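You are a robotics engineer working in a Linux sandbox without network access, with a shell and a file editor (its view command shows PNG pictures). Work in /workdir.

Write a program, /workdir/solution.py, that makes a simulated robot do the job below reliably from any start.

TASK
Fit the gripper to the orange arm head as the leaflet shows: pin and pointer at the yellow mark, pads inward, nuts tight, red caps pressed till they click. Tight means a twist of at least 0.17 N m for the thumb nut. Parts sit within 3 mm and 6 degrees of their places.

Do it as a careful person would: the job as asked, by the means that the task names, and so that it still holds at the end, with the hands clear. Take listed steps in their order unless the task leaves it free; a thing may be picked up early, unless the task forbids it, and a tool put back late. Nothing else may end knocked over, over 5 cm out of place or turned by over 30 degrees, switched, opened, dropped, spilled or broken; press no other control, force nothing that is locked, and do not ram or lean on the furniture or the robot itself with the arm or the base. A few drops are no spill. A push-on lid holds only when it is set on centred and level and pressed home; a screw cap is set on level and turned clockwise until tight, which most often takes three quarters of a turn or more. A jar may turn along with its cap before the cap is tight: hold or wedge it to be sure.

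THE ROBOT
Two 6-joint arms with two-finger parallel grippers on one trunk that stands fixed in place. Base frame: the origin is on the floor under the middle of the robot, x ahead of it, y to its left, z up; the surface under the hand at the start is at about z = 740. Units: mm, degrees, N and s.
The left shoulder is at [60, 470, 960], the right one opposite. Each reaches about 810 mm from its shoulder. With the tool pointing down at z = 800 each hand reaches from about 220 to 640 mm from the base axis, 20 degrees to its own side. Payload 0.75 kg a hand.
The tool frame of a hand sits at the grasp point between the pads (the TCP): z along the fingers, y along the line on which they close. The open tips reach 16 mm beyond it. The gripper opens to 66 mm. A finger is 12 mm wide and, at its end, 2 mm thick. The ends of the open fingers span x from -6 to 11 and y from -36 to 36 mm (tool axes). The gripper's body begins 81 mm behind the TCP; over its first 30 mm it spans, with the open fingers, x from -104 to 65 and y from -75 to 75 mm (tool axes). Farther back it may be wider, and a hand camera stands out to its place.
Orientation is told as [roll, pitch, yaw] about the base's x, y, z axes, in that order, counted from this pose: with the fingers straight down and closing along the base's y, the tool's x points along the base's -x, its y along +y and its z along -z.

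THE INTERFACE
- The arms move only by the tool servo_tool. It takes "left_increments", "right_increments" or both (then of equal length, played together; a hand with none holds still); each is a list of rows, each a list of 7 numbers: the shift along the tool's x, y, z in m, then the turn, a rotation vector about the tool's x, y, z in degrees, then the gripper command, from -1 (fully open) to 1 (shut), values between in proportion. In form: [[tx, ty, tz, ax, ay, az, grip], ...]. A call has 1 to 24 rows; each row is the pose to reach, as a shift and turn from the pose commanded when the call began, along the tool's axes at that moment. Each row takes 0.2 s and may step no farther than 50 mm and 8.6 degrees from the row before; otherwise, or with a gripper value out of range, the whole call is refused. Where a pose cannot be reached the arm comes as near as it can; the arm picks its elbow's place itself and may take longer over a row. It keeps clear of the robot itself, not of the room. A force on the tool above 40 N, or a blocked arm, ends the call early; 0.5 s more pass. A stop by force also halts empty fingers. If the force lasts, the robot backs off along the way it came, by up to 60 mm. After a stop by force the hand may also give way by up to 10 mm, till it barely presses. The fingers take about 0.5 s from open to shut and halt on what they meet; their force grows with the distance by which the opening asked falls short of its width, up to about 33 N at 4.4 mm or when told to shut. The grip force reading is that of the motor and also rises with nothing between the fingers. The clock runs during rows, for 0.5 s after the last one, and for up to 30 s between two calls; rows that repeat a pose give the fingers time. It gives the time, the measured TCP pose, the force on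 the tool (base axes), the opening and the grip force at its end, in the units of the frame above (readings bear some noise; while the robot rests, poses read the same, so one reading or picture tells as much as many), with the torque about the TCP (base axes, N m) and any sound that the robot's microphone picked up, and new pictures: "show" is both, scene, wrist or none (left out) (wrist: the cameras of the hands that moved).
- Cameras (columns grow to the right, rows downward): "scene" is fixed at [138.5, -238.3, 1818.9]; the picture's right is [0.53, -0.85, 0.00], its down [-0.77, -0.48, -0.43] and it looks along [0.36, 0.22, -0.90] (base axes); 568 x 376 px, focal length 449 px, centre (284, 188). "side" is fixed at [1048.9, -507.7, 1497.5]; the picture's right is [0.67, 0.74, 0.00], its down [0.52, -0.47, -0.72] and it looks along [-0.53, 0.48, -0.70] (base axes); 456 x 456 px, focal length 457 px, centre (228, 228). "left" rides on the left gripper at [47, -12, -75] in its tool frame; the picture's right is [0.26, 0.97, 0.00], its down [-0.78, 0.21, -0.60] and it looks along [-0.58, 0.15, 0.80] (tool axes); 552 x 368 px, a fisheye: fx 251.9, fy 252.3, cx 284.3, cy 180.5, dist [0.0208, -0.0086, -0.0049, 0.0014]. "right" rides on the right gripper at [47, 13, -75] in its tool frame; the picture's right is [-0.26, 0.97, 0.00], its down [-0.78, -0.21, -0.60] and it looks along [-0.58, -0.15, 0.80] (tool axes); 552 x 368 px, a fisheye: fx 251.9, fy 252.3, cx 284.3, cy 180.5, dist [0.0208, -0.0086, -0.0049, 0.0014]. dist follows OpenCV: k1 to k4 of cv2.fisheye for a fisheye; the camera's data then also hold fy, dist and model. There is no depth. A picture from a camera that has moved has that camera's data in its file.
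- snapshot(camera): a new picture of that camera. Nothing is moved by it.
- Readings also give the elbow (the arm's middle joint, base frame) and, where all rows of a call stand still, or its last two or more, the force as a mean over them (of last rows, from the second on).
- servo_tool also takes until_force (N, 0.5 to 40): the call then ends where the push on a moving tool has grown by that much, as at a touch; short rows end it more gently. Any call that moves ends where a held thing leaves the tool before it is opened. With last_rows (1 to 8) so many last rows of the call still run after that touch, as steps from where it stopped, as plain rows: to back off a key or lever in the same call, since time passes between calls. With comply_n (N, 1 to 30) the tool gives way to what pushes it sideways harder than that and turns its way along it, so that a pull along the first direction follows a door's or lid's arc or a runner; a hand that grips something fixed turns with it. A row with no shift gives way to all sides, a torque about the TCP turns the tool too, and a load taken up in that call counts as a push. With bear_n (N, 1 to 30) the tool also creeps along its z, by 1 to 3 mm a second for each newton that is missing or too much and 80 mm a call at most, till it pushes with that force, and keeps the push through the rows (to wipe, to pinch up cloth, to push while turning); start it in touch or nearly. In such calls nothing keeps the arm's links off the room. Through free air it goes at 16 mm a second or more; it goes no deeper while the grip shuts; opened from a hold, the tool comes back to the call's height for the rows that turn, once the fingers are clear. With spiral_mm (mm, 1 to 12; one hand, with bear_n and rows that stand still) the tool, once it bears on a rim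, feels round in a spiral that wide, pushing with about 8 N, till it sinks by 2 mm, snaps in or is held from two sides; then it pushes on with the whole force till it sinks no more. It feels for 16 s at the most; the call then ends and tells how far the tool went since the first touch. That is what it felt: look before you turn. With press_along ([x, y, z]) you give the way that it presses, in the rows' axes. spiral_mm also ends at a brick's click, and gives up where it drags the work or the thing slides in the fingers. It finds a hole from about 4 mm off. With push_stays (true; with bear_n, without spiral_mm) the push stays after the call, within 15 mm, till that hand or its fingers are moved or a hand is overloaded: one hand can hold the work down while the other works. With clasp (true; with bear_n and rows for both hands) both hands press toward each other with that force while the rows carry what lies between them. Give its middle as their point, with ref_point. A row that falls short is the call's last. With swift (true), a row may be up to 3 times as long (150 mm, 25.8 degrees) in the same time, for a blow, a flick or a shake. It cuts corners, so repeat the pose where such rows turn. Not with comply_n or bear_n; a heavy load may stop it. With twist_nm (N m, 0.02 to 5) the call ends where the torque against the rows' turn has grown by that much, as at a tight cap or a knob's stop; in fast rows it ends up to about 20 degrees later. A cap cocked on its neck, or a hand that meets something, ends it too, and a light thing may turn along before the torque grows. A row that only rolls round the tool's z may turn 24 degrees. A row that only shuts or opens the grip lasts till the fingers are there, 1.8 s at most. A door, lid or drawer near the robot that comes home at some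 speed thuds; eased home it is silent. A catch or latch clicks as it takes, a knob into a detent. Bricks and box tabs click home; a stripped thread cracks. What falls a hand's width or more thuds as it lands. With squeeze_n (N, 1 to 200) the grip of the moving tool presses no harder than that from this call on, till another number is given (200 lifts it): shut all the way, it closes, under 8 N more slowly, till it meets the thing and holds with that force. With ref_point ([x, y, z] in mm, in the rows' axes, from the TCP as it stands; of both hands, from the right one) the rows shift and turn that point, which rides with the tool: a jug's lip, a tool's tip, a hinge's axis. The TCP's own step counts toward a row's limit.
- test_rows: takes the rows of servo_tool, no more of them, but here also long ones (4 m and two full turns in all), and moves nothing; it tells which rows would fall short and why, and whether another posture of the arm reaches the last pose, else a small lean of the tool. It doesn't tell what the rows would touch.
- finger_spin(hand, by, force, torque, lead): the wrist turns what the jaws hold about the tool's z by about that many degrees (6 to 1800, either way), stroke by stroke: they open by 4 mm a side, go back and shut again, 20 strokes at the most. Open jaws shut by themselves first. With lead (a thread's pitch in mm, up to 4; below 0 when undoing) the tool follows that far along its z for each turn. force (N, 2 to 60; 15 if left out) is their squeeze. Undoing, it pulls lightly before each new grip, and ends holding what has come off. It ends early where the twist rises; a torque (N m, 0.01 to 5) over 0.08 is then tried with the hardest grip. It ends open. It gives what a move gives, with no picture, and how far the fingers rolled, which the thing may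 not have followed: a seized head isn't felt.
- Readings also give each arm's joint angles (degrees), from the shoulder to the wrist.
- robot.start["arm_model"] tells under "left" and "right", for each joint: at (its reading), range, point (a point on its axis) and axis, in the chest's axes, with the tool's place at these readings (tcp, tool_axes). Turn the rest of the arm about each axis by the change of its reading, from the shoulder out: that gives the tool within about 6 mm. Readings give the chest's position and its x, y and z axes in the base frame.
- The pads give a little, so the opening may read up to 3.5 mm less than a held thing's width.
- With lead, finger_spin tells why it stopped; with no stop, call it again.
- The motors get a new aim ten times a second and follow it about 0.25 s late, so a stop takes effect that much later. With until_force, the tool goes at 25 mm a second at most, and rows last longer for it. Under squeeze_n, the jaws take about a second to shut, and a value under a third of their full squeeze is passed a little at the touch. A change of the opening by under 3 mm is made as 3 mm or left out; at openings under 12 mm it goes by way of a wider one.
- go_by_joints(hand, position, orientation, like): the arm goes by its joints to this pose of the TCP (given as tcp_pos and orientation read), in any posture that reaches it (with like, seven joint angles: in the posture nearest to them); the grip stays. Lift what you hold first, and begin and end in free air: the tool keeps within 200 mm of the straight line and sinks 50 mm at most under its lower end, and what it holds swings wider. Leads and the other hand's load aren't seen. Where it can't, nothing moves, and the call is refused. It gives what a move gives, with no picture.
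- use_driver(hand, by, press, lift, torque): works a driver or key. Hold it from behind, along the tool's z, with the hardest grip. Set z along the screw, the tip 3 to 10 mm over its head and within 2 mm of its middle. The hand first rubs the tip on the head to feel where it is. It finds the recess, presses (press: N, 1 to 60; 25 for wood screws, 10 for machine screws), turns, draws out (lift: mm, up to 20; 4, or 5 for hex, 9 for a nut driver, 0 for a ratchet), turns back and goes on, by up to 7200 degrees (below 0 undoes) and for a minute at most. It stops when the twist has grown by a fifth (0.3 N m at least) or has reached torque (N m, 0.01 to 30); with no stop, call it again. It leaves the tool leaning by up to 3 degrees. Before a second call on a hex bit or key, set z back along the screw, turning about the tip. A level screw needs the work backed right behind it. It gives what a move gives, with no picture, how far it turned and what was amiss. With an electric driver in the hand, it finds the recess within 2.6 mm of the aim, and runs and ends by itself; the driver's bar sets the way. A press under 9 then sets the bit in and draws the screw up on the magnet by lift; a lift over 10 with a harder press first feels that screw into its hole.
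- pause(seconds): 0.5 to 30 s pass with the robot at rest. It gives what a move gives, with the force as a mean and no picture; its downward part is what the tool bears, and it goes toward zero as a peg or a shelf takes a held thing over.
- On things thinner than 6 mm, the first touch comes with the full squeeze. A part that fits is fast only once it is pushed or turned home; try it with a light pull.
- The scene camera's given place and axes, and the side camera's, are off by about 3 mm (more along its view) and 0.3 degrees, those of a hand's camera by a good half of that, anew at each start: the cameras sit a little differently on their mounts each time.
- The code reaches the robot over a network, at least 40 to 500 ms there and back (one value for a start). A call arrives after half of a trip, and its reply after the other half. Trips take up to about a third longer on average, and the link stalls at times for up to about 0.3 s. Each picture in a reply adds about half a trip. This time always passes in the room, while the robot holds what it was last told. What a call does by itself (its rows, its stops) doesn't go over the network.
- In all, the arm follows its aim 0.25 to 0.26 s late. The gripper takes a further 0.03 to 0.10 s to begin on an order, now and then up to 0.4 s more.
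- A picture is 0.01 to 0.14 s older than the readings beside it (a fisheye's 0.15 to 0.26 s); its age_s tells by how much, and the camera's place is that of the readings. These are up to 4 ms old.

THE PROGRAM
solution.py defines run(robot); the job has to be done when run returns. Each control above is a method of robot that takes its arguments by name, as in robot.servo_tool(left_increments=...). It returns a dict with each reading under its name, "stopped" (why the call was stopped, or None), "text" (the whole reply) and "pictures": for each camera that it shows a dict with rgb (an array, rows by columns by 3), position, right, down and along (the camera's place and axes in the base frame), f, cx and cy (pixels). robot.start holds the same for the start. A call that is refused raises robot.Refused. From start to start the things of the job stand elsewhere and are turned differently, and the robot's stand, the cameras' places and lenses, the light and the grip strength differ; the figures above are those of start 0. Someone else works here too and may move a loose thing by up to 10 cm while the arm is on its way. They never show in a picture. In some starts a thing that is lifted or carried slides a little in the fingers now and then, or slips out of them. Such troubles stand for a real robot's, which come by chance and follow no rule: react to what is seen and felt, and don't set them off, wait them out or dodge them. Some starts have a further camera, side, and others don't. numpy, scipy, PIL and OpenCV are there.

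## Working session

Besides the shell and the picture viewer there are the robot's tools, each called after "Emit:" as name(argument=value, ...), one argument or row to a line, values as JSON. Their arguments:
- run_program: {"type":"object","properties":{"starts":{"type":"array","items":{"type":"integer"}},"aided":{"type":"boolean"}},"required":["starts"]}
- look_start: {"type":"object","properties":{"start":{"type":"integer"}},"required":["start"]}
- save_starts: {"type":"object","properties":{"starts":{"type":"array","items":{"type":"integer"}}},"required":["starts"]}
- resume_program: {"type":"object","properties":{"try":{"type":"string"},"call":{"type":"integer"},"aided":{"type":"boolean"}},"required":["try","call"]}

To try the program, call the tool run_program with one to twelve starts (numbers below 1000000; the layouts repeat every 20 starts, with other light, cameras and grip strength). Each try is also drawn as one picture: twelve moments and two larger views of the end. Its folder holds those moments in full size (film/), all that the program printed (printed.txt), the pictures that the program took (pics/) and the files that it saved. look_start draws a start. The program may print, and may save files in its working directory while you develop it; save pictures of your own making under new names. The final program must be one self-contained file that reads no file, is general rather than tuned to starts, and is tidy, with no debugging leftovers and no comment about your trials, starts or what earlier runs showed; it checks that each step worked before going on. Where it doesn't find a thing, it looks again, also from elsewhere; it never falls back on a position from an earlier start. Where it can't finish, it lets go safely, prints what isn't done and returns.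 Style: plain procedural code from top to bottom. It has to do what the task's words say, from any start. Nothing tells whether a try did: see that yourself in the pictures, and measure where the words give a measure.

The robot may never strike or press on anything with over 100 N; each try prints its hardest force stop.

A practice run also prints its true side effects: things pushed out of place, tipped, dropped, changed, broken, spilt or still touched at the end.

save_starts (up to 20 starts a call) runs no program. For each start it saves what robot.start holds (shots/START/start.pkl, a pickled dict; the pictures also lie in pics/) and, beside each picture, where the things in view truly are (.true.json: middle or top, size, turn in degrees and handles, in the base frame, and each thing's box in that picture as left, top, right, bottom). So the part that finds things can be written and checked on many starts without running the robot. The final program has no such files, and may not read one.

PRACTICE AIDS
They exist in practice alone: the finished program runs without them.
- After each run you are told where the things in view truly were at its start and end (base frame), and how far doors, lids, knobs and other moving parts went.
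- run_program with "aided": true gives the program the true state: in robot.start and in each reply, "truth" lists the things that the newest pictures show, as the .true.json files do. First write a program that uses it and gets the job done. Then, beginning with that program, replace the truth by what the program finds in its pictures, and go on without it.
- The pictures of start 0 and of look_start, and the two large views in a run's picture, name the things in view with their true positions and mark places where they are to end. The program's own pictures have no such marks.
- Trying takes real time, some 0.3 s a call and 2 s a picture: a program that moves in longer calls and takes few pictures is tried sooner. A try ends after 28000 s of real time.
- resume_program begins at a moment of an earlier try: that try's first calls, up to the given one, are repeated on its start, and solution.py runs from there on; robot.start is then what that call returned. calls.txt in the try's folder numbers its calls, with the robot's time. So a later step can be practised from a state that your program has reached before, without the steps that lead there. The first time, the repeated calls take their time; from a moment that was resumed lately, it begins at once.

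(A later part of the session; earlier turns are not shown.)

View /workdir/view/a.png

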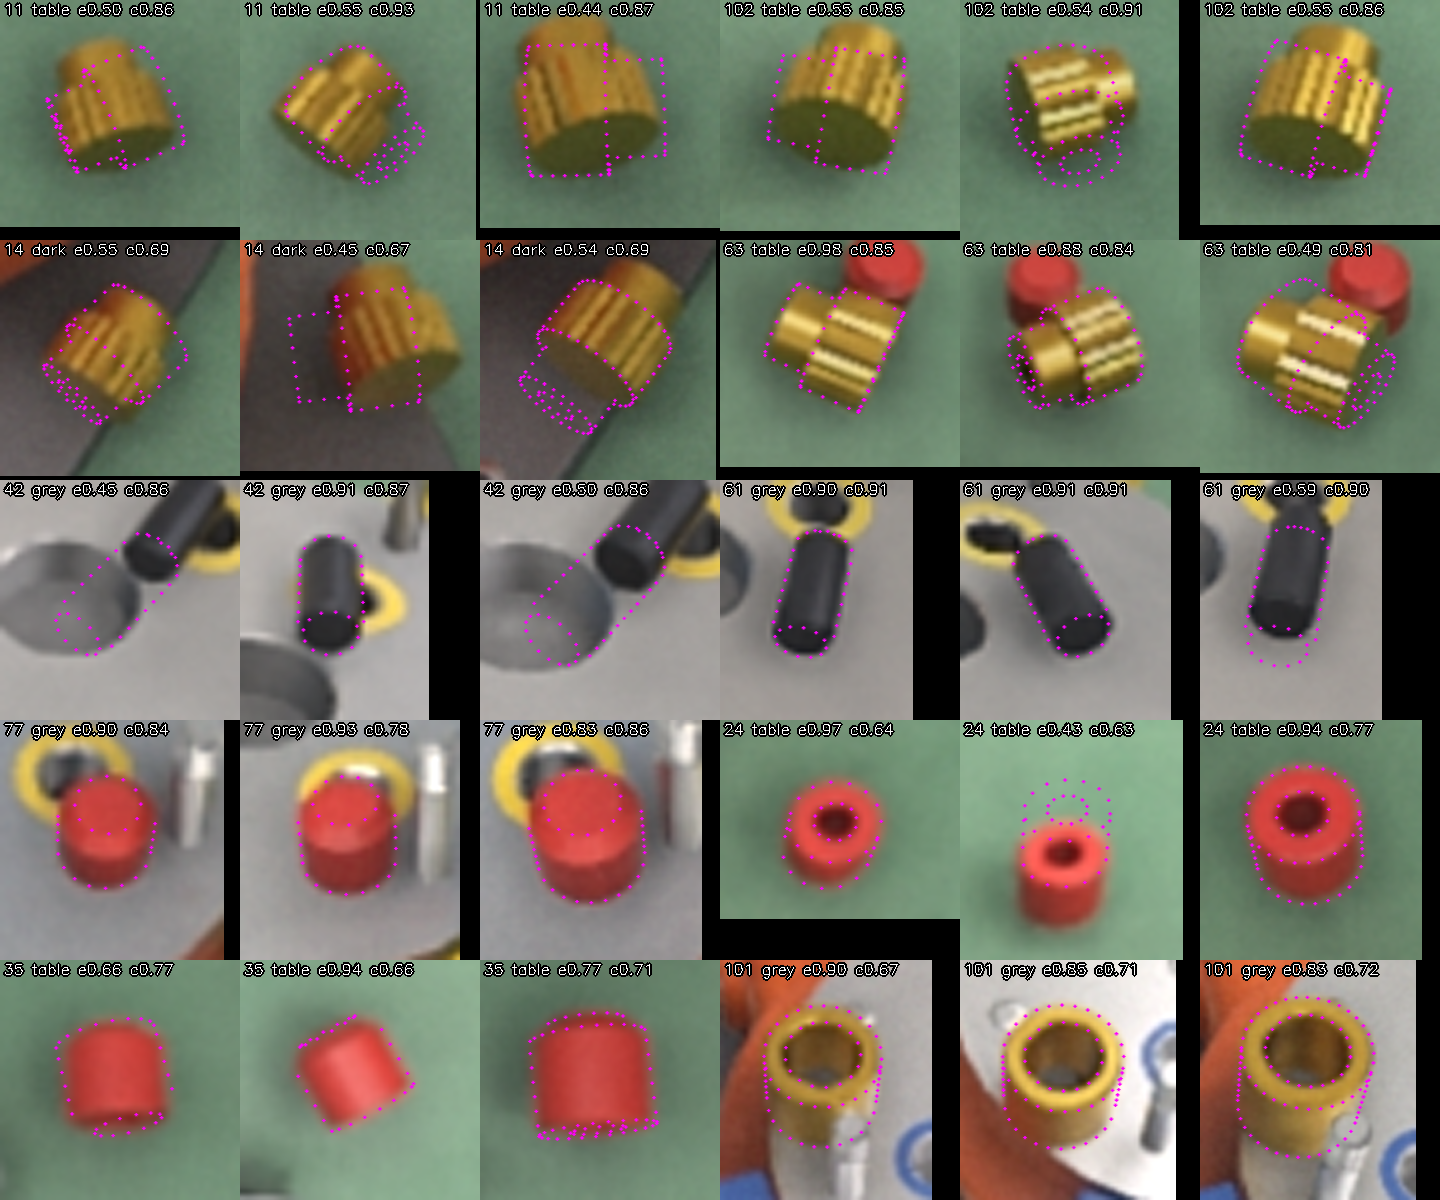

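```bash
cd /workdir && ls && wc -l src/*.py src_022/*.py && cat b.sh && cat src/a_geometry.py
```

```text
__pycache__
an1.py
b.sh
c1.py
c2.py
c3.py
c4.py
c5.py
dev.py
drops.pkl
dv.py
e1.py
e1.txt
e2.py
e3.py
e4.py
e5.py
e6.py
e7.py
e8.py
exp
g1.py
g10.py
g2.py
g3.py
g4.py
g5.py
g6.py
g7.py
g8.py
g9.py
geo.py
head.pkl
headposes.pkl
heads.pkl
inhand.pkl
j1.py
j2.py
j3.py
j4.py
k1.py
k2.py
k3.py
l1.py
lib.py
m1.py
m1a.txt
m1b.txt
m2.py
m3.py
mk.py
mont.py
o1.py
p1.py
p2.py
pics
plot.py
q1.py
q2.py
q3.py
q4.py
r1.py
runs
s1.py
s2.py
s3.py
s4.py
shots
solution.py
src
src_022
start0
sub.py
v1.py
v2.py
v3.py
v4.py
v5.py
v6.py
view
   121 src/a_geometry.py
   222 src/b_shapes.py
   328 src/c_vision.py
   353 src/d_motion.py
   161 src/e_plan.py
   415 src/f_job.py
   121 src_022/a_geometry.py
   169 src_022/b_shapes.py
   285 src_022/c_vision.py
   355 src_022/d_motion.py
   161 src_022/e_plan.py
   415 src_022/f_job.py
  3106 total
#!/bin/bash
cd /workdir; cat src/*.py > lib.py; if [ -n "$1" ]; then cat lib.py exp/tail.py exp/blob.py exp/$1.py > solution.py; else cp lib.py solution.py; fi; python -m py_compile solution.py
"""Fit the gripper kit to the orange arm head, in the order of the leaflet.

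Units are mm, degrees and N. A pose is a 4 x 4 matrix. The parts are found with the scene camera and measured with the
hand cameras, by fitting models of their shapes to the pictures. Each arm is first calibrated on the head's flange.
"""
import itertools
import re

import cv2
import numpy as np
from scipy.optimize import least_squares
from scipy.spatial import ConvexHull
from scipy.spatial.transform import Rotation

inv, norm = np.linalg.inv, np.linalg.norm


class Trouble(Exception):
    """A step did not work."""


# ---------------------------------------------------------------- poses and the arms' geometry

def pose(shift=(0, 0, 0), turn=(0, 0, 0)):
    T = np.eye(4)
    T[:3, :3] = cv2.Rodrigues(np.radians(np.array(turn, float)))[0]
    T[:3, 3] = shift
    return T


def twist(T):
    """The shift and the turn of a pose, as six numbers."""
    return np.r_[T[:3, 3], Rotation.from_matrix(T[:3, :3]).as_rotvec(degrees=True)]


def upright(x, y, z, yaw=0.0):
    return pose((x, y, z), (0, 0, yaw))


def raised(T, height):
    return pose((0, 0, height)) @ T


def carried(T, points):
    return np.asarray(points, float) @ T[:3, :3].T + T[:3, 3]


def yaw_of(T):
    return np.degrees(np.arctan2(T[1, 0] - T[0, 1], T[0, 0] + T[1, 1]))


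def tilt_of(T):
    return np.degrees(np.arccos(np.clip(T[2, 2], -1, 1)))


HANDS = ("left", "right")
SIDE = {"left": 1, "right": -1}
UPPER_ARM, FOREARM, HAND_LENGTH = np.hypot(59.5, 300), 300.05, 199.8
ELBOW_BEND = np.degrees(np.arctan2(59.5, 300))
JOINT_LOW = np.array([-175, -104, 2, -175, 0, -175])
JOINT_HIGH = np.array([175, 70, 178, 175, 126, 175])
DOWN = pose(turn=(0, 180, 0))
TIP = pose((5, 0, 15.5))  # the point between the fingertips, in the tool frame
OFF_CENTRE = -0.8  # where the fingers meet, along the tool's y


def shoulder(hand):
    return np.array([60, 470 * SIDE[hand], 960.0])


def links(hand, q):
    """The frames of the six joints and of the tool at these joint angles."""
    s = -SIDE[hand]
    frames = [pose(shoulder(hand), (0, 0, s * q[0]))]
    for shift, turn in (((0, 0, 0), (0, q[1], 0)), ((59.5, 0, 300), (0, q[2], 0)), ((0, 0, FOREARM), (0, 0, s * q[3])),
                        ((0, 0, 0), (0, q[4], 0)), ((0, 0, 0), (0, 0, s * q[5])), ((0, 0, HAND_LENGTH), (0, 0, 0))):
        frames.append(frames[-1] @ pose(shift, turn))
    return frames


def forward(hand, q):
    return links(hand, q)[-1]


def jacobian(hand, q, point=None):
    """How a point of the tool shifts (mm) and the tool turns (degrees), in base axes, for a degree of each joint."""
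    frames, s = links(hand, q), -SIDE[hand]
    point = frames[-1][:3, 3] if point is None else point
    axes = np.array([s * F[:3, 2] if i in (0, 3, 5) else F[:3, 1] for i, F in enumerate(frames[:6])])
    return np.c_[np.radians(np.cross(axes, [point - F[:3, 3] for F in frames[:6]])), axes].T


def difference(goal, T):
    """The shift and the turn, in base axes, that take T to the goal."""
    return np.r_[goal[:3, 3] - T[:3, 3], twist(goal @ inv(T))[3:]]


def wrist_reach(hand, T):
    """The way from the shoulder to the wrist for this tool pose, or for each of a stack of poses."""
    return T[..., :3, 3] - HAND_LENGTH * T[..., :3, 2] - shoulder(hand)


def backward(hand, T):
    """The joint angles for this tool pose, or for each of a stack of poses."""
    s, (x, y, z) = -SIDE[hand], wrist_reach(hand, T).T
    bend = np.arccos(np.minimum((x * x + y * y + z * z - UPPER_ARM ** 2 - FOREARM ** 2) / (2 * UPPER_ARM * FOREARM), 1))
    heading = np.arctan2(y, x)
    rise = np.arctan2(np.hypot(x, y), z) - np.arctan2(FOREARM * np.sin(bend), UPPER_ARM + FOREARM * np.cos(bend))
    ch, sh, cp, sp = np.cos(heading), np.sin(heading), np.cos(rise + bend), np.sin(rise + bend)
    forearm = np.array([[ch * cp, sh * cp, -sp], [-sh, ch, 0 * sh], [ch * sp, sh * sp, cp]])
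    M = np.einsum("ij...,...jk->ik...", forearm, T[..., :3, :3])
    q = [s * heading, rise, bend, s * np.arctan2(M[1, 2], M[0, 2]), np.arccos(np.clip(M[2, 2], -1, 1)),
         s * np.arctan2(M[2, 1], -M[2, 0])]
    return np.degrees(q).T + [0, -ELBOW_BEND, ELBOW_BEND, 0, 0, 0]


def tool_at(point, yaw=0.0, lean=0.0):
    """The tool pose with the fingertips at this point, leant about the closing line so that they point towards yaw."""
    return pose(point, (0, 0, yaw)) @ pose(turn=(0, -lean, 0)) @ DOWN @ inv(TIP)
```

```bash
cd /workdir && cat src/b_shapes.py
```

```text
# ---------------------------------------------------------------- shapes
# A model is a list of convex solids. Each has a colour for its top and one for its sides (None: no sure colour), and
# tells which of its edges show in a picture: t(op), b(ottom), v(ertical), and f(ar) for an end that faces away.

COLOURS = ("table", "grey", "dark", "yellow", "red", "orange", "blue", "hole", "gold")


def slab(outline, z0, z1, top=None, side=None, edges="tbv"):
    corners = np.array(outline, float)
    along = np.roll(corners, -1, 0) - corners
    out = np.c_[along[:, 1], -along[:, 0]] / norm(along, axis=1)[:, None]
    planes = np.r_[np.c_[out, np.zeros(len(out)), -(out * corners).sum(1)], [[0, 0, -1, z0], [0, 0, 1, -z1]]]
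    centre = corners.mean(0)
    return dict(corners=corners, planes=planes, centre=centre, radius=norm(corners - centre, axis=1).max(),
                z=(z0, z1), colours=(side, top), edges=edges)


def block(x0, x1, y0, y1, z0, z1, *looks):
    return slab([(x0, y0), (x1, y0), (x1, y1), (x0, y1)], z0, z1, *looks)


def strip(length, width, corner, z0, z1, *looks):
    x, y = length / 2, width / 2
    half = [(x, corner - y), (x, y - corner), (x - corner, y), (corner - x, y)]
    return slab(half + [(-a, -b) for a, b in half], z0, z1, *looks)


def rod(x, y, radius, z0, z1, top=None, side=None, edges="tbv"):
    return dict(centre=np.array([x, y], float), radius=radius, z=(z0, z1), colours=(side, top), edges=edges)


def spot(x, y, radius, z, colour=None):
    return rod(x, y, radius, z - 0.01, z + 0.03 - radius / 1000, colour, None, "t")


def spot_below(radius, z, colour=None):
    return rod(0, 0, radius, z - 0.03, z, None, colour, "b")


def placed(model, T):
    """The model as it stands upright at this pose."""
    flat, solids = upright(*T[:3, 3], yaw_of(T)), []
    for s in model:
        rest = (s["z"][0] + T[2, 3], s["z"][1] + T[2, 3], s["colours"][1], s["colours"][0], s["edges"])
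        if "corners" in s:
            solids.append(slab(s["corners"] @ flat[:2, :2].T + flat[:2, 3], *rest))
        else:
            solids.append(rod(*(flat[:2, :2] @ s["centre"] + flat[:2, 3]), s["radius"], *rest))
    return solids


TABLE_Z, FLANGE_Z = 740.0, 840.0
GROUNDS = dict(table=TABLE_Z, dark=750.0, orange=816.0, grey=FLANGE_Z, blue=852.0)  # where a part may rest, by colour
STUD_Y, PIN_Y, POST_X = 60.0, 35.0, 43.3
ROBOT_STAND = dict(block(-300, 160, -640, 640, 0, 835), margin=12)

# The head's origin is the middle of the flange's face; the yellow mark lies towards -y.
HEAD = [block(-107, 170, -108, 108, -100, -90, "dark", None, ""), rod(0, 0, 90, -90, -22, "orange", "orange", ""),
        block(60, 140, -66, 66, -90, -24, "orange", "orange", ""), block(140, 168, -25, 25, -90, -35, None, None, ""),
        rod(0, 0, 76, -22, 0, "grey", None, "t"), spot(0, 0, 14.6, 0),
        block(-12.6, 12.6, -98.7, -75, -19, -3, "yellow", "yellow"), block(-12.6, 12.6, 75, 98.7, -19, -3, "blue", "blue"),
        spot(0, -PIN_Y, 11.4, 0, "yellow"), spot(0, -PIN_Y, 7.2, 0), spot(0, PIN_Y, 11.4, 0, "blue"), spot(0, PIN_Y, 7.2, 0),
        rod(0, -STUD_Y, 4, 0, 37, None, None, "tbv"), rod(0, STUD_Y, 4, 0, 37, None, None, "tbv")]

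# A part's origin is the middle of its underside. The plate's pin hole and the body's pointer lie towards +x, the
# finger's pad towards -y.
CARRIAGE = [block(-15, 15, -24, 14.7, 42.2, 47.5, "grey"), block(-5, 5, -5, 5, 47.5, 58.5, "grey"),
            rod(0, 0, 3.6, 58.5, 68.4, None, None, "tv")]
MODELS = {
    "pin": [rod(0, 0, 6, 1.2, 23.8, "dark", "dark", "fv"), rod(0, 0, 5, 23.8, 25, None, "dark", "t"),
            rod(0, 0, 5, 0, 1.2, None, None, "b")],
    "ring": [rod(0, 0, 14, 1.2, 24, "yellow", "yellow"), spot(0, 0, 9, 24.4, "hole"), spot_below(9, 0.8)],
    "plate": [strip(147.6, 50, 8, 0, 12, "blue", "blue"), spot(0, 0, 15.3, 12), spot(PIN_Y, 0, 7.4, 12, "hole"),
              spot(STUD_Y, 0, 5.3, 12, "hole"), spot(-STUD_Y, 0, 5.3, 12, "hole")],
    "body": [block(-20, 20, -62, 62, 0.5, 42.2, "dark", "dark"), strip(148, 32, 6.4, 0, 8, "grey"),
             slab([(74, -9.4), (86.5, 0), (74, 9.4)], 0, 8, "yellow", "yellow"),
             block(-8, 8, -19.3, 19.3, 42, 42.6, "grey", None, "t"), block(-14, 14, -68, -62, 6, 18, None, None, ""),
             spot(STUD_Y, 0, 4.8, 8), spot(-STUD_Y, 0, 4.8, 8)]
    + placed(CARRIAGE, upright(0, POST_X, 0)) + placed(CARRIAGE, upright(0, -POST_X, 0, 180)),
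    "washer": [rod(0, 0, 11, 0.5, 8.5, "grey"), spot(0, 0, 4.5, 8.9, "hole")],
    "nut": [rod(0, 0, 12.15, 10.2, 24.2, "gold", "yellow"), rod(0, 0, 9, 0, 10.2, None, None, "bv"), spot_below(4.3, 0)],
    "finger": [block(-12, 12, -15.3, 12, 0, 12, "grey"), block(-12, 12, -24, -15.3, 0, 54.8, "grey"),
               block(-10, 10, -28, -24, 27, 53, "dark", "dark"), block(-5.5, 5.5, -5.5, 5.5, -0.03, 12.03, "hole", "hole", "tb")],
    "cap": [rod(0, 0, 9, 0, 14.5, "red", "red", "bfv"), rod(0, 0, 6, 14.5, 17, "red", "red", "t"), spot_below(4.2, 0, "hole")],
}
ROUND = ("pin", "ring", "washer", "nut", "cap")
REVERSIBLE = ("pin", "ring", "plate", "washer")  # the same either way up

# The ways in which a part that has fallen may lie, besides upright.
FALLEN = {"pin": [pose((0, 0, 6), (0, 90, 0))], "ring": [pose((0, 0, 14), (0, 90, 0))],
          "nut": [pose((0, 0, 12), (0, 90, 0)), pose((0, 0, 24), (0, 180, 0))],
          "cap": [pose((0, 0, 9), (0, 90, 0)), pose((0, 0, 17), (0, 180, 0))],
          "finger": [pose((0, 0, 12), (0, 90, 0)), pose((0, 0, 12), (0, -90, 0)), pose((0, 0, 23.7), (81.6, 0, 0)),
                     pose((0, 0, 16.6), (-122.5, 0, 0))]}

# One of the robot's fingers, as sections along the tool's z: z, x from, x to, and how far its inner and outer faces
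# stand outside the opening.
JAW = np.array([[15.5, 0.6, 9.9, 0, 1.5], [0, -5, 12.9, 1.6, 7.1], [-20, -12.5, 16.6, 3.8, 17], [-38, -19.6, 20.1, 5.8, 25],
                [-46, -24, 30, 6.7, 26], [-58, -27, 31, 8, 27], [-62, -27, 18, 8, 27], [-84, -20, 18, 8, 27]])


def jaw_corners(section, opening, side):
    z, x0, x1, inner, outer = section
    return np.array([[x, side * (opening / 2 + y), z] for x, y in ((x0, inner), (x1, inner), (x1, outer), (x0, outer))])


def jaw_solids(opening):
    """Both fingers in the tool frame, a little oversize, as what they hide in a hand camera's picture."""
    hulls = [ConvexHull(np.concatenate([jaw_corners(s, opening, side) for s in part]))
             for side in (1, -1) for part in (JAW[:4], JAW[3:7], JAW[6:])]
    return [dict(planes=hull.equations - [0, 0, 0, 0.9]) for hull in hulls]


def extent(model):
    """The middle of a model and the radius of a ball round it."""
    low = np.min([np.r_[s["corners"].min(0) if "corners" in s else s["centre"] - s["radius"], s["z"][0]] for s in model], 0)
    high = np.max([np.r_[s["corners"].max(0) if "corners" in s else s["centre"] + s["radius"], s["z"][1]] for s in model], 0)
    return (low + high) / 2, np.hypot((high - low)[:2].max(), high[2] - low[2]) / 2


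def within(model, low, high):
    """The solids that may reach into the box between these corners."""
    return [s for s in model if s["z"][1] > low[2] and low[0] - s["radius"] < s["centre"][0] < high[0] + s["radius"]
            and low[1] - s["radius"] < s["centre"][1] < high[1] + s["radius"]]


def cast(model, origin, rays):
    """For each ray: how far it goes before it meets the model, and the index of the colour there (-1: none sure)."""
    nearest, colour = np.full(len(rays), np.inf), np.full(len(rays), -1)
    rays = np.where(abs(rays) < 1e-9, 1e-9, rays)
    for s in model:
        if "planes" in s:
            slope = s["planes"][:, :3] @ rays.T
            t = -(s["planes"] @ np.r_[origin, 1])[:, None] / slope
            enter, leave = np.where(slope < 0, t, 0).max(0), np.where(slope > 0, t, np.inf).min(0)
        else:
            d, a = origin[:2] - s["centre"], rays[:, 0] ** 2 + rays[:, 1] ** 2
            mid = -(rays[:, :2] @ d) / a
            half = np.sqrt(np.maximum(mid ** 2 - (d @ d - s["radius"] ** 2) / a, 0))
            t = (np.array(s["z"])[:, None] - origin[2]) / rays[:, 2]
            enter, leave = np.maximum(np.maximum(mid - half, t.min(0)), 0), np.minimum(mid + half, t.max(0))
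        hit = (enter < leave) & (enter < nearest)
        nearest[hit] = enter[hit]
        if "colours" in s:
            side, top = (COLOURS.index(c) if c else -1 for c in s["colours"])
            colour[hit] = np.where(origin[2] + enter[hit] * rays[hit, 2] > s["z"][1] - 1e-3, top, side)
    return nearest, colour


def edge_points(model, eye, spacing):
    """Points along the model's edges as seen from the eye, and the edges' directions there."""
    points, directions, lines = [], [], []
    for s in model:
        z0, z1 = s["z"]
        levels = [z for flag, z, far in (("b", z0, eye[2] > z0), ("t", z1, eye[2] < z1))
                  if flag in s["edges"] or far and "f" in s["edges"]]
        if "corners" in s:
            posts = s["corners"]
            lines += [((*a, z), (*b, z)) for z in levels for a, b in zip(posts, np.roll(posts, -1, 0))]
        else:
            count = max(12, int(2 * np.pi * s["radius"] / spacing))
            angles = np.arange(count) * 2 * np.pi / count
            out = np.c_[np.cos(angles), np.sin(angles)]
            for z in levels:
                points.append(np.c_[s["centre"] + s["radius"] * out, np.full(count, z)])
                directions.append(np.c_[-out[:, 1], out[:, 0], np.zeros(count)])
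            d = eye[:2] - s["centre"]
            grazing = np.arctan2(d[1], d[0]) + np.arccos(min(1, s["radius"] / norm(d))) * np.array([1, -1])
            posts = s["centre"] + s["radius"] * np.c_[np.cos(grazing), np.sin(grazing)]
        if "v" in s["edges"]:
            lines += [((*a, z0), (*a, z1)) for a in posts]
    for a, b in np.array(lines):
        count = max(2, int(norm(b - a) / spacing))
        points.append(a + np.outer((np.arange(count) + 0.7) / (count + 0.4), b - a))
        directions.append(np.tile((b - a) / norm(b - a), (count, 1)))
    return np.concatenate(points), np.concatenate(directions)


OUTLINES = {kind: edge_points([dict(s, edges="tbv") for s in model], np.array([1e3, 0, 0]), 8)[0] for kind, model in MODELS.items()}
MIDDLES = {kind: extent(model)[0] * [0, 1, 1] for kind, model in MODELS.items()}
SIZES = {kind: extent(model)[1] for kind, model in MODELS.items()}


def middle_of(kind, T):
    return carried(T, MIDDLES[kind])


def spun(kind, T, angle):
    """The pose of a part after a turn about the vertical through its middle."""
    pivot = pose(middle_of(kind, T))
    return pivot @ pose(turn=(0, 0, angle)) @ inv(pivot) @ T


def resting(kind, rest, place):
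    """The pose of a part that rests in this way with its middle over this place."""
    return pose(place - middle_of(kind, rest) * [1, 1, 0]) @ rest


def spins_freely(kind, T):
    return kind in ROUND and abs(T[2, 2]) > 0.9


def solids_of(kind, T):
    """The room that a part takes up at this pose."""
    if T[2, 2] > 0.98:
        return placed(MODELS[kind], T)
    points = carried(T, OUTLINES[kind])
    return [slab(points[ConvexHull(points[:, :2]).vertices, :2], points[:, 2].min(), points[:, 2].max())]


def distances(model, points):
    """How far each point stays outside the model's solids, taken as columns that reach down to the table."""
    least = np.full(len(points), np.inf)
    for s in model:
        if "planes" in s:
            beside = (s["planes"][:-2, :2] @ points[:, :2].T + s["planes"][:-2, 3:]).max(0)
        else:
            beside = norm(points[:, :2] - s["centre"], axis=1) - s["radius"]
        least = np.minimum(least, np.maximum(beside, points[:, 2] - s["z"][1]) - s.get("margin", 0))
    return least
```

```bash
cd /workdir && cat src/c_vision.py
```

```text
# ---------------------------------------------------------------- pictures
# A view holds a picture, its camera's lens and pose, a map for each colour, and the robot's fingers in front of it.

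def ramp(value, low, high):
    return np.clip((value - low) / (high - low), 0, 1)


def table_colour(rgb):
    """The colour of the green table in this picture, or None where too little of it shows."""
    pixels = rgb[::2, ::2].reshape(-1, 3).astype(np.float32)
    green = (pixels[:, 1] > 1.07 * pixels[:, 0]) & (pixels[:, 1] > 1.07 * pixels[:, 2]) & (pixels[:, 1] > 50)
    return np.median(pixels[green], 0) if green.mean() > 0.04 else None


def colour_maps(smooth, table):
    """How well each pixel goes with each of the colours, after balancing the picture on the table's green."""
    balanced = smooth * np.float32([117, 150, 122] / table)
    bright = balanced.max(2) / 150
    r, g, b = np.log(balanced + 8).transpose(2, 0, 1)
    green, warm = ramp(g - (r + b) / 2, 0.09, 0.17), (r - b) / 2
    plain = 1 - ramp(abs(warm), 0.1, 0.22)
    table = green * plain * ramp(bright, 0.25, 0.45)
    dark = np.maximum((1 - table) * plain * ramp(bright, 0.95, 0.6), ramp(bright, 0.42, 0.28))
    yellow = ramp(g - b, 0.22, 0.45) * ramp(warm, 0.08, 0.2) * ramp(r - g, 0.65, 0.45)
    return np.dstack([table, (1 - green) * plain * ramp(bright, 0.4, 0.65), dark, yellow,
                      ramp(r - g, 0.2, 0.55) * ramp(g - b, 0.45, 0.25), ramp(r - g, 0.35, 0.55) * ramp(g - b, 0.15, 0.35),
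                      ramp(-warm, 0.15, 0.3), np.maximum.reduce([table, dark, ramp(bright, 0.85, 0.6)]),
                      yellow * ramp(bright, 0.6, 0.85)])


def camera_pose(picture):
    T = pose(picture["position"])
    T[:3, :3] = Rotation.from_matrix(np.transpose([picture[axis] for axis in ("right", "down", "along")])).as_matrix()
    return T


def make_view(picture, camera, table):
    smooth = cv2.GaussianBlur(picture["rgb"].astype(np.float32), (0, 0), 0.6)
    return dict(lens=picture, pose=camera, smooth=smooth, maps=colour_maps(smooth, table), jaws=[], tool=np.eye(4))


def pixels_of(view, points):
    lens, (x, y, z) = view["lens"], carried(inv(view["pose"]), points).T
    if lens.get("model") != "fisheye":
        z = np.maximum(z, 1e-6)
        return np.c_[lens["cx"] - 0.5 + lens["f"] * x / z, lens["cy"] - 0.5 + lens["f"] * y / z]
    off_axis = np.maximum(np.hypot(x, y), 1e-9)
    angle = np.minimum(np.arctan2(off_axis, z), 1.5)
    scale = angle * np.polyval([*lens["dist"][::-1], 1], angle ** 2) / off_axis
    return np.c_[lens["cx"] + lens["f"] * scale * x, lens["cy"] + lens["fy"] * scale * y]


def sample(image, pixels):
    """The image's values at a grid of pixel positions."""
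    pixels = np.clip(pixels, -9, 9999).astype(np.float32)
    return cv2.remap(image, pixels[..., 0], pixels[..., 1], cv2.INTER_LINEAR)


def shown(view, points, others=(), depth=0.0):
    """Which points lie in the picture and are not hidden by the fingers or the other solids (up to depth behind them)."""
    eye, lens, pixels = view["pose"][:3, 3], view["lens"], pixels_of(view, points)
    seen = ((pixels > 3) & (pixels < np.array(view["smooth"].shape[1::-1]) - 4)).all(1)
    if view["jaws"]:
        seen &= np.hypot(pixels[:, 0] - lens["cx"], pixels[:, 1] - lens["cy"]) < 1.05 * lens["f"]
    rays, to_tool = points[seen] - eye, inv(view["tool"])
    rays *= 1 + (depth - 0.5) / norm(rays, axis=1)[:, None]
    ends = np.r_[[eye], eye + rays]
    seen[seen] = ((cast(within(others, ends.min(0), ends.max(0)), eye, rays)[0] > 1)
                  & (cast(view["jaws"], carried(to_tool, eye), rays @ to_tool[:3, :3].T)[0] > 1))
    return seen


def best_of(options):
    return max(options, key=lambda option: option[0])


def score_colours(maps, known, colour, body):
    """How well an image of colour indices goes with the colour maps, for each shift. Only known cells count."""
    misfit, weight, total = 0, 0, 0
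    for index in np.unique(colour[colour >= 0]):
        mask = (colour == index).astype(np.float32)
        agree = cv2.matchTemplate(maps[..., index] * known, mask / mask.sum(), cv2.TM_CCORR)
        share, say = 1 if known.all() else cv2.matchTemplate(known, mask / mask.sum(), cv2.TM_CCORR), mask.sum() ** 0.4
        misfit = misfit + say * share * np.log(0.04 + 0.96 * np.clip(agree / (share + 1e-3), 0, 1))
        weight, total = weight + say * share, total + say
    inside = 1 if known.all() else cv2.matchTemplate(known, np.float32(body / body.sum()), cv2.TM_CCORR)
    return np.exp(misfit / (weight + 1e-3 * total)) * np.clip(0.85 + 0.15 * inside, 0, 1) * ramp(inside, 0.05, 0.45)


def match_colours(view, model, T, reach, others=(), ground="table", turns=(0,)):
    """Slide the model's image by up to reach mm over the picture, at each of these turns about the vertical.

    With a ground, the model rests on a level surface of that colour. Gives the best score (0 to 1) and the pose there.
    """
    middle, radius = extent(model)
    eye, target = view["pose"][:3, 3], carried(T, middle)
    line = (target - eye) / norm(target - eye)
    across = np.cross(line, view["pose"][:3, 1])
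    across = np.array([across, np.cross(line, across)]) / norm(across)
    cell = min(radius / 13, 3.0)
    inner, slide = int(radius * 1.15 / cell) + 4, int(np.ceil(reach / cell))
    steps = np.arange(-inner - slide, inner + slide + 1) * cell
    grid = target + steps[:, None, None] * across[1] + steps[None, :, None] * across[0]
    points, size, core = grid.reshape(-1, 3), len(steps), slice(slide, len(steps) - slide)
    known = shown(view, points, others, 3 * radius if ground else 0).reshape(size, size).astype(np.float32)
    maps, options = sample(view["maps"], pixels_of(view, points).reshape(size, size, 2)), []
    for turn in turns:
        turned = pose(target, (0, 0, turn)) @ pose(-target) @ T
        depth, colour = cast(model, carried(inv(turned), eye), (grid[core, core].reshape(-1, 3) - eye) @ turned[:3, :3])
        body, colour = np.isfinite(depth).reshape(2 * inner + 1, -1).astype(np.uint8), colour.reshape(2 * inner + 1, -1)
        if ground:
            colour[(cv2.dilate(body, np.ones((7, 7))) > 0) & (body == 0)] = COLOURS.index(ground)
        scores = score_colours(maps, known, colour, body)
        row, column = np.unravel_index(scores.argmax(), scores.shape)
        ray = grid[inner + row, inner + column] - eye
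        ray *= (target[2] - eye[2]) / min(ray[2], -1e-3) if ground else norm(target - eye) / norm(ray)
        options.append((float(scores[row, column]), pose(eye + ray - target) @ turned))
    return best_of(options)


def nearest_edges(view, pixels, normals, width):
    """For each pixel: how far along its normal the likeliest edge lies, and how clear that edge is (0 to 1)."""
    steps = np.arange(-int(5 * width + 3), int(5 * width + 3) + 1) * 0.5
    profile = sample(view["smooth"], pixels[:, None] + normals[:, None] * steps[:, None])
    slope = norm(profile[:, 2:] - profile[:, :-2], axis=2)
    before, here, after, steps = slope[:, :-2], slope[:, 1:-1], slope[:, 2:], steps[2:-2]
    clear = here ** 2 / (here ** 2 + 64) * (here > before) * (here >= after)
    best = np.arange(len(pixels)), (clear * np.exp(-0.5 * (steps / width) ** 2)).argmax(1)
    fine = 0.25 * (before - after)[best] / np.minimum((before - 2 * here + after)[best], -1e-6)
    return steps[best[1]] + np.clip(fine, -0.5, 0.5), clear[best]


def fit_edges(view, model, T, spread, widths=(3, 2, 1.5, 1), others=(), pivot=None):
    """Move the model till its edges lie on the picture's. Spread tells how unsure its pose is, in the pivot's frame.

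    Gives the share of its edges that were found, the pose, and what the picture tells about it (an information matrix).
    """
    pivot = T if pivot is None else pivot
    local, eye, x = inv(pivot) @ T, view["pose"][:3, 3], np.zeros(6)
    prior = np.diag(1 / np.array(spread, float) ** 2)
    for width in widths:
        now = pivot @ pose(x[:3], x[3:]) @ local
        own_eye = carried(inv(now), eye)
        points, directions = edge_points(model, own_eye, 3 * norm(own_eye) / view["lens"]["f"])
        rays = points - own_eye
        seen = (cast(model, own_eye, rays)[0] > 1 - 0.5 / norm(rays, axis=1)) & shown(view, carried(now, points), others)
        if seen.sum() < 8:
            return 0.0, T, np.zeros((6, 6))
        points, directions = points[seen], directions[seen]
        pixels = pixels_of(view, carried(now, points))
        normals = (pixels_of(view, carried(now, points + 0.1 * directions)) - pixels)[:, ::-1] * [-1, 1]
        normals /= norm(normals, axis=1)[:, None] + 1e-9
        miss, clear = nearest_edges(view, pixels, normals, width)
        moved = [pixels_of(view, carried(pivot @ pose(y[:3], y[3:]) @ local, points)) for y in x + 0.01 * np.eye(6)]
        slope, step = ((np.array(moved) - pixels) * normals).sum(2).T / 0.01, np.zeros(6)
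        for _ in range(8):
            weight = clear / (1 + ((miss - slope @ step) / (0.6 * width)) ** 2) ** 2
            information = slope.T @ (weight[:, None] * slope)
            step = np.linalg.solve(information + prior, slope.T @ (weight * miss) - prior @ x)
        x += step
    found = (ramp(clear, 0.1, 0.5) * ramp(abs(miss - slope @ step), 1.4, 0.7)).mean()
    return float(found), pivot @ pose(x[:3], x[3:]) @ local, information


# ---------------------------------------------------------------- finding things on the table

MAP_CELL = 2.0
MAP_X, MAP_Y = np.meshgrid(np.arange(170, 900, MAP_CELL), np.arange(-640, 640, MAP_CELL), indexing="ij")
MAIN_COLOUR = dict(pin="dark", ring="yellow", plate="blue", body="grey", washer="grey", nut="yellow", finger="grey", cap="red")
LOOK_ALIKE = dict(plate=(0, 180), body=(0, 180), finger=(0, 45, -45, 90, -90, 180))  # turns that are easily mixed up


def map_points(mask, z):
    return np.c_[MAP_X[mask], MAP_Y[mask], np.full(mask.sum(), z)]


def from_above(view, z, others=()):
    """The colour maps on a level plane, and where that plane is in sight."""
    points = map_points(np.ones(MAP_X.shape, bool), z)
    seen = shown(view, points, others) & (distances(others, points - [0, 0, 20]) > 6)
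    return sample(view["maps"], pixels_of(view, points).reshape(*MAP_X.shape, 2)), seen.reshape(MAP_X.shape)


def patches(mask):
    """The connected patches of a map, largest first, each as a mask."""
    _, labels, stats, _ = cv2.connectedComponentsWithStats(mask.astype(np.uint8))
    return [labels == i + 1 for i in np.argsort(-stats[1:, cv2.CC_STAT_AREA]) if stats[i + 1, cv2.CC_STAT_AREA] >= 12]


def disc(size):
    return cv2.getStructuringElement(cv2.MORPH_ELLIPSE, (int(size / MAP_CELL) | 1,) * 2)


def opened(mask, size):
    return cv2.morphologyEx(mask.astype(np.uint8), cv2.MORPH_OPEN, disc(size)) > 0


def grown(mask, size):
    return cv2.dilate(mask.astype(np.uint8), disc(2 * size)) > 0


def find_head(view):
    """The score and the pose of the arm head in a view from afar."""
    maps, seen = from_above(view, FLANGE_Z - 20)
    best = (0.0, None)
    for patch in patches(opened((maps[..., COLOURS.index("orange")] > 0.5) & seen, 8))[:2]:
        for yaw in range(0, 360, 20):
            guess = upright(MAP_X[patch].mean(), MAP_Y[patch].mean(), FLANGE_Z, yaw) @ pose((-50, 0, 0))
            best = max(best, match_colours(view, HEAD, guess, 70, ground=None), key=lambda match: match[0])
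    if best[1] is None:
        return best
    eye, line = view["pose"][:3, 3], best[1][:3, 3] - view["pose"][:3, 3]
    level = upright(*(eye + line * (FLANGE_Z - eye[2]) / line[2]), yaw_of(best[1]))
    score, T = max((match_colours(view, HEAD, level @ pose(turn=(0, 0, turn)), 9, ground=None)
                    for turn in range(-12, 13, 4)), key=lambda match: match[0])
    return score, fit_edges(view, HEAD, upright(*T[:2, 3], FLANGE_Z, yaw_of(T)), (5, 5, 0.1, 0.01, 0.01, 4), (2, 1.5, 1))[1]


def distance_to(mask):
    return MAP_CELL * cv2.distanceTransform((~mask).astype(np.uint8), cv2.DIST_L2, 5)


def map_table(views, head):
    """A map of the distance to the table's edge, and the walls: the leaflet's stand and what lies beyond the table.

    Walls are wide patches that no view shows green. They rise in steps, each given as its top and the distance to it.
    """
    bare, seen, table = np.zeros((3, *MAP_X.shape), bool)
    for view in views:
        maps, in_sight = from_above(view, TABLE_Z, head)
        bare, seen = bare | opened(in_sight & (maps[..., 0] > 0.6), 14), seen | in_sight
    cv2.fillConvexPoly(table.view(np.uint8), cv2.convexHull(cv2.findNonZero(opened(bare, 40).view(np.uint8))), 1)
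    behind = np.maximum.accumulate(opened(seen & ~bare & (MAP_X > 340), 136), 0)
    widened = cv2.dilate(behind.astype(np.uint8), np.ones((1, 41))) > 0
    return distance_to(~table), [(TABLE_Z + top, distance_to(behind & np.pad(widened, ((cells, 0), (0, 0)))[:len(behind)]))
                                 for cells, top in ((0, 80), (15, 160), (35, 280))]


def on_map(grid, points):
    cells = ((points[:, :2] - [MAP_X[0, 0], MAP_Y[0, 0]]) / MAP_CELL + 0.5).astype(int)
    return grid[tuple(np.clip(cells, 0, np.array(grid.shape) - 1).T)]


def share_shown(view, kind, T, others):
    return shown(view, carried(T, OUTLINES[kind]) + [0, 0, 2], others).mean()


def measure_part(view, kind, T, others, ground="table"):
    """Fit a part that rests on this ground at about this pose. Gives a score and its pose."""
    model, free = MODELS[kind], spins_freely(kind, T)
    others = [s for s in others if s["z"][1] > GROUNDS[ground] + 3]
    T = match_colours(view, model, T, 10, others, ground, (0,) if free else (-14, -7, 0, 7, 14))[1]
    spread = (4, 4, 0.6, 0.01, 0.01, 0.01 if free else 8)
    found, T, _ = fit_edges(view, model, T, spread, (4, 3, 2, 1.5, 1), others, pose(middle_of(kind, T)))
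    return np.sqrt(found * match_colours(view, model, T, 1, others, ground)[0]), T


def may_be(kind, patch, maps):
    """Whether a patch on the map shows enough of this part's colour."""
    return maps[patch, COLOURS.index(MAIN_COLOUR[kind])].sum() * MAP_CELL ** 2 > 0.08 * SIZES[kind] ** 2


def explain_patch(view, patch, maps, kinds, others):
    """The upright part that explains most of a patch, as (score, kind, pose, the cells that it covers), or None."""
    cells, eye, options = map_points(patch, TABLE_Z + 6), view["pose"][:3, 3], []
    (x, y), radius = cv2.minEnclosingCircle(np.float32(cells[:, :2]))
    for kind in [kind for kind in kinds if may_be(kind, patch, maps) and radius > 0.3 * SIZES[kind]]:
        reach = min(max(radius - SIZES[kind], 0), 80) + 0.6 * SIZES[kind] + 4
        score, T = match_colours(view, MODELS[kind], upright(x, y, TABLE_Z), reach, others,
                                 turns=(0,) if kind in ROUND else range(0, 360, 20))
        if score > 0.5:
            score, T = best_of(measure_part(view, kind, spun(kind, T, turn), others) for turn in LOOK_ALIKE.get(kind, (0,)))
            covered = patch.copy()
            covered[patch] = np.isfinite(cast(placed(MODELS[kind], T), eye, cells - eye)[0])
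            if score > 0.62 and covered.sum() * MAP_CELL ** 2 > 0.3 * SIZES[kind] ** 2:
                options.append((score, kind, T, covered))
    return max(options, key=lambda option: option[0] * option[3].sum() ** 0.12, default=None)


def sighting(view, kind, T, score, others, ground="table"):
    """A loose part as this view shows it. It is the surer the nearer it is and the more of it shows."""
    sure = score * (0.5 + 0.5 * share_shown(view, kind, T, others)) * (1 - norm(T[:3, 3] - view["pose"][:3, 3]) / 2500)
    return dict(kind=kind, pose=T, ground=ground, sure=sure, fresh=True)


def find_parts(view, kinds, others, area):
    """The parts of these kinds that stand upright on this area of the table in a hand camera's view."""
    maps, seen = from_above(view, TABLE_Z + 6, others)
    parts, waiting = [], patches(opened((maps[..., 0] < 0.5) & seen & area, 5))
    while waiting:
        patch = waiting.pop()
        best = explain_patch(view, patch, maps, kinds, others)
        if best:
            score, kind, T, covered = best
            parts.append(sighting(view, kind, T, score, others))
            waiting += patches(opened(patch & ~grown(covered, 7), 7))
    return parts


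def tell_rest(views, kind, place, others, ground):
    """How a part that has fallen rests at about this place, judged from all these views. Gives a score and its pose."""
    rests = [resting(kind, rest, (*place[:2], GROUNDS[ground])) for rest in [np.eye(4)] + FALLEN.get(kind, [])]
    options = [(0.0, spun(kind, T, turn)) for T in rests for turn in ((0,) if spins_freely(kind, T) else range(0, 360, 30))]
    for view in views:
        fits = [(score, *measure_part(view, kind, T, others, ground)) for score, T in options]
        options = sorted(((before + score, T) for before, score, T in fits), key=lambda option: -option[0])[:14]
    return options[0][0] / len(views), options[0][1]


def find_fallen(view, kind, solids, area):
    """Parts of this kind that rest in any way, on this area of the table or on the head, beside the known solids."""
    eye, parts = view["pose"][:3, 3], []
    for ground, level in GROUNDS.items():
        bare = area.copy() if ground == "table" else np.hypot(MAP_X - solids[1]["centre"][0], MAP_Y - solids[1]["centre"][1]) < 200
        rays = map_points(bare, level) - eye
        depth, colour = cast(solids, eye, rays)
        bare[bare] = depth > 1 if ground == "table" else (colour == COLOURS.index(ground)) & (abs(depth - 1) * -rays[:, 2] < 3)
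        maps, seen = from_above(view, level)
        for patch in patches(opened(~grown(~bare, 3) & seen & (maps[..., COLOURS.index(ground)] < 0.5), 5)):
            cells = map_points(patch, level)
            if may_be(kind, patch, maps) and np.ptp(cells, axis=0).max() < 3.5 * SIZES[kind]:
                place = cells.mean(0) + (eye - cells.mean(0)) * min(0.5 * SIZES[kind], 14) / (eye[2] - level)
                score, T = tell_rest([view], kind, place, solids, ground)
                if score > 0.6:
                    parts.append(sighting(view, kind, T, score, solids, ground))
    return parts
```

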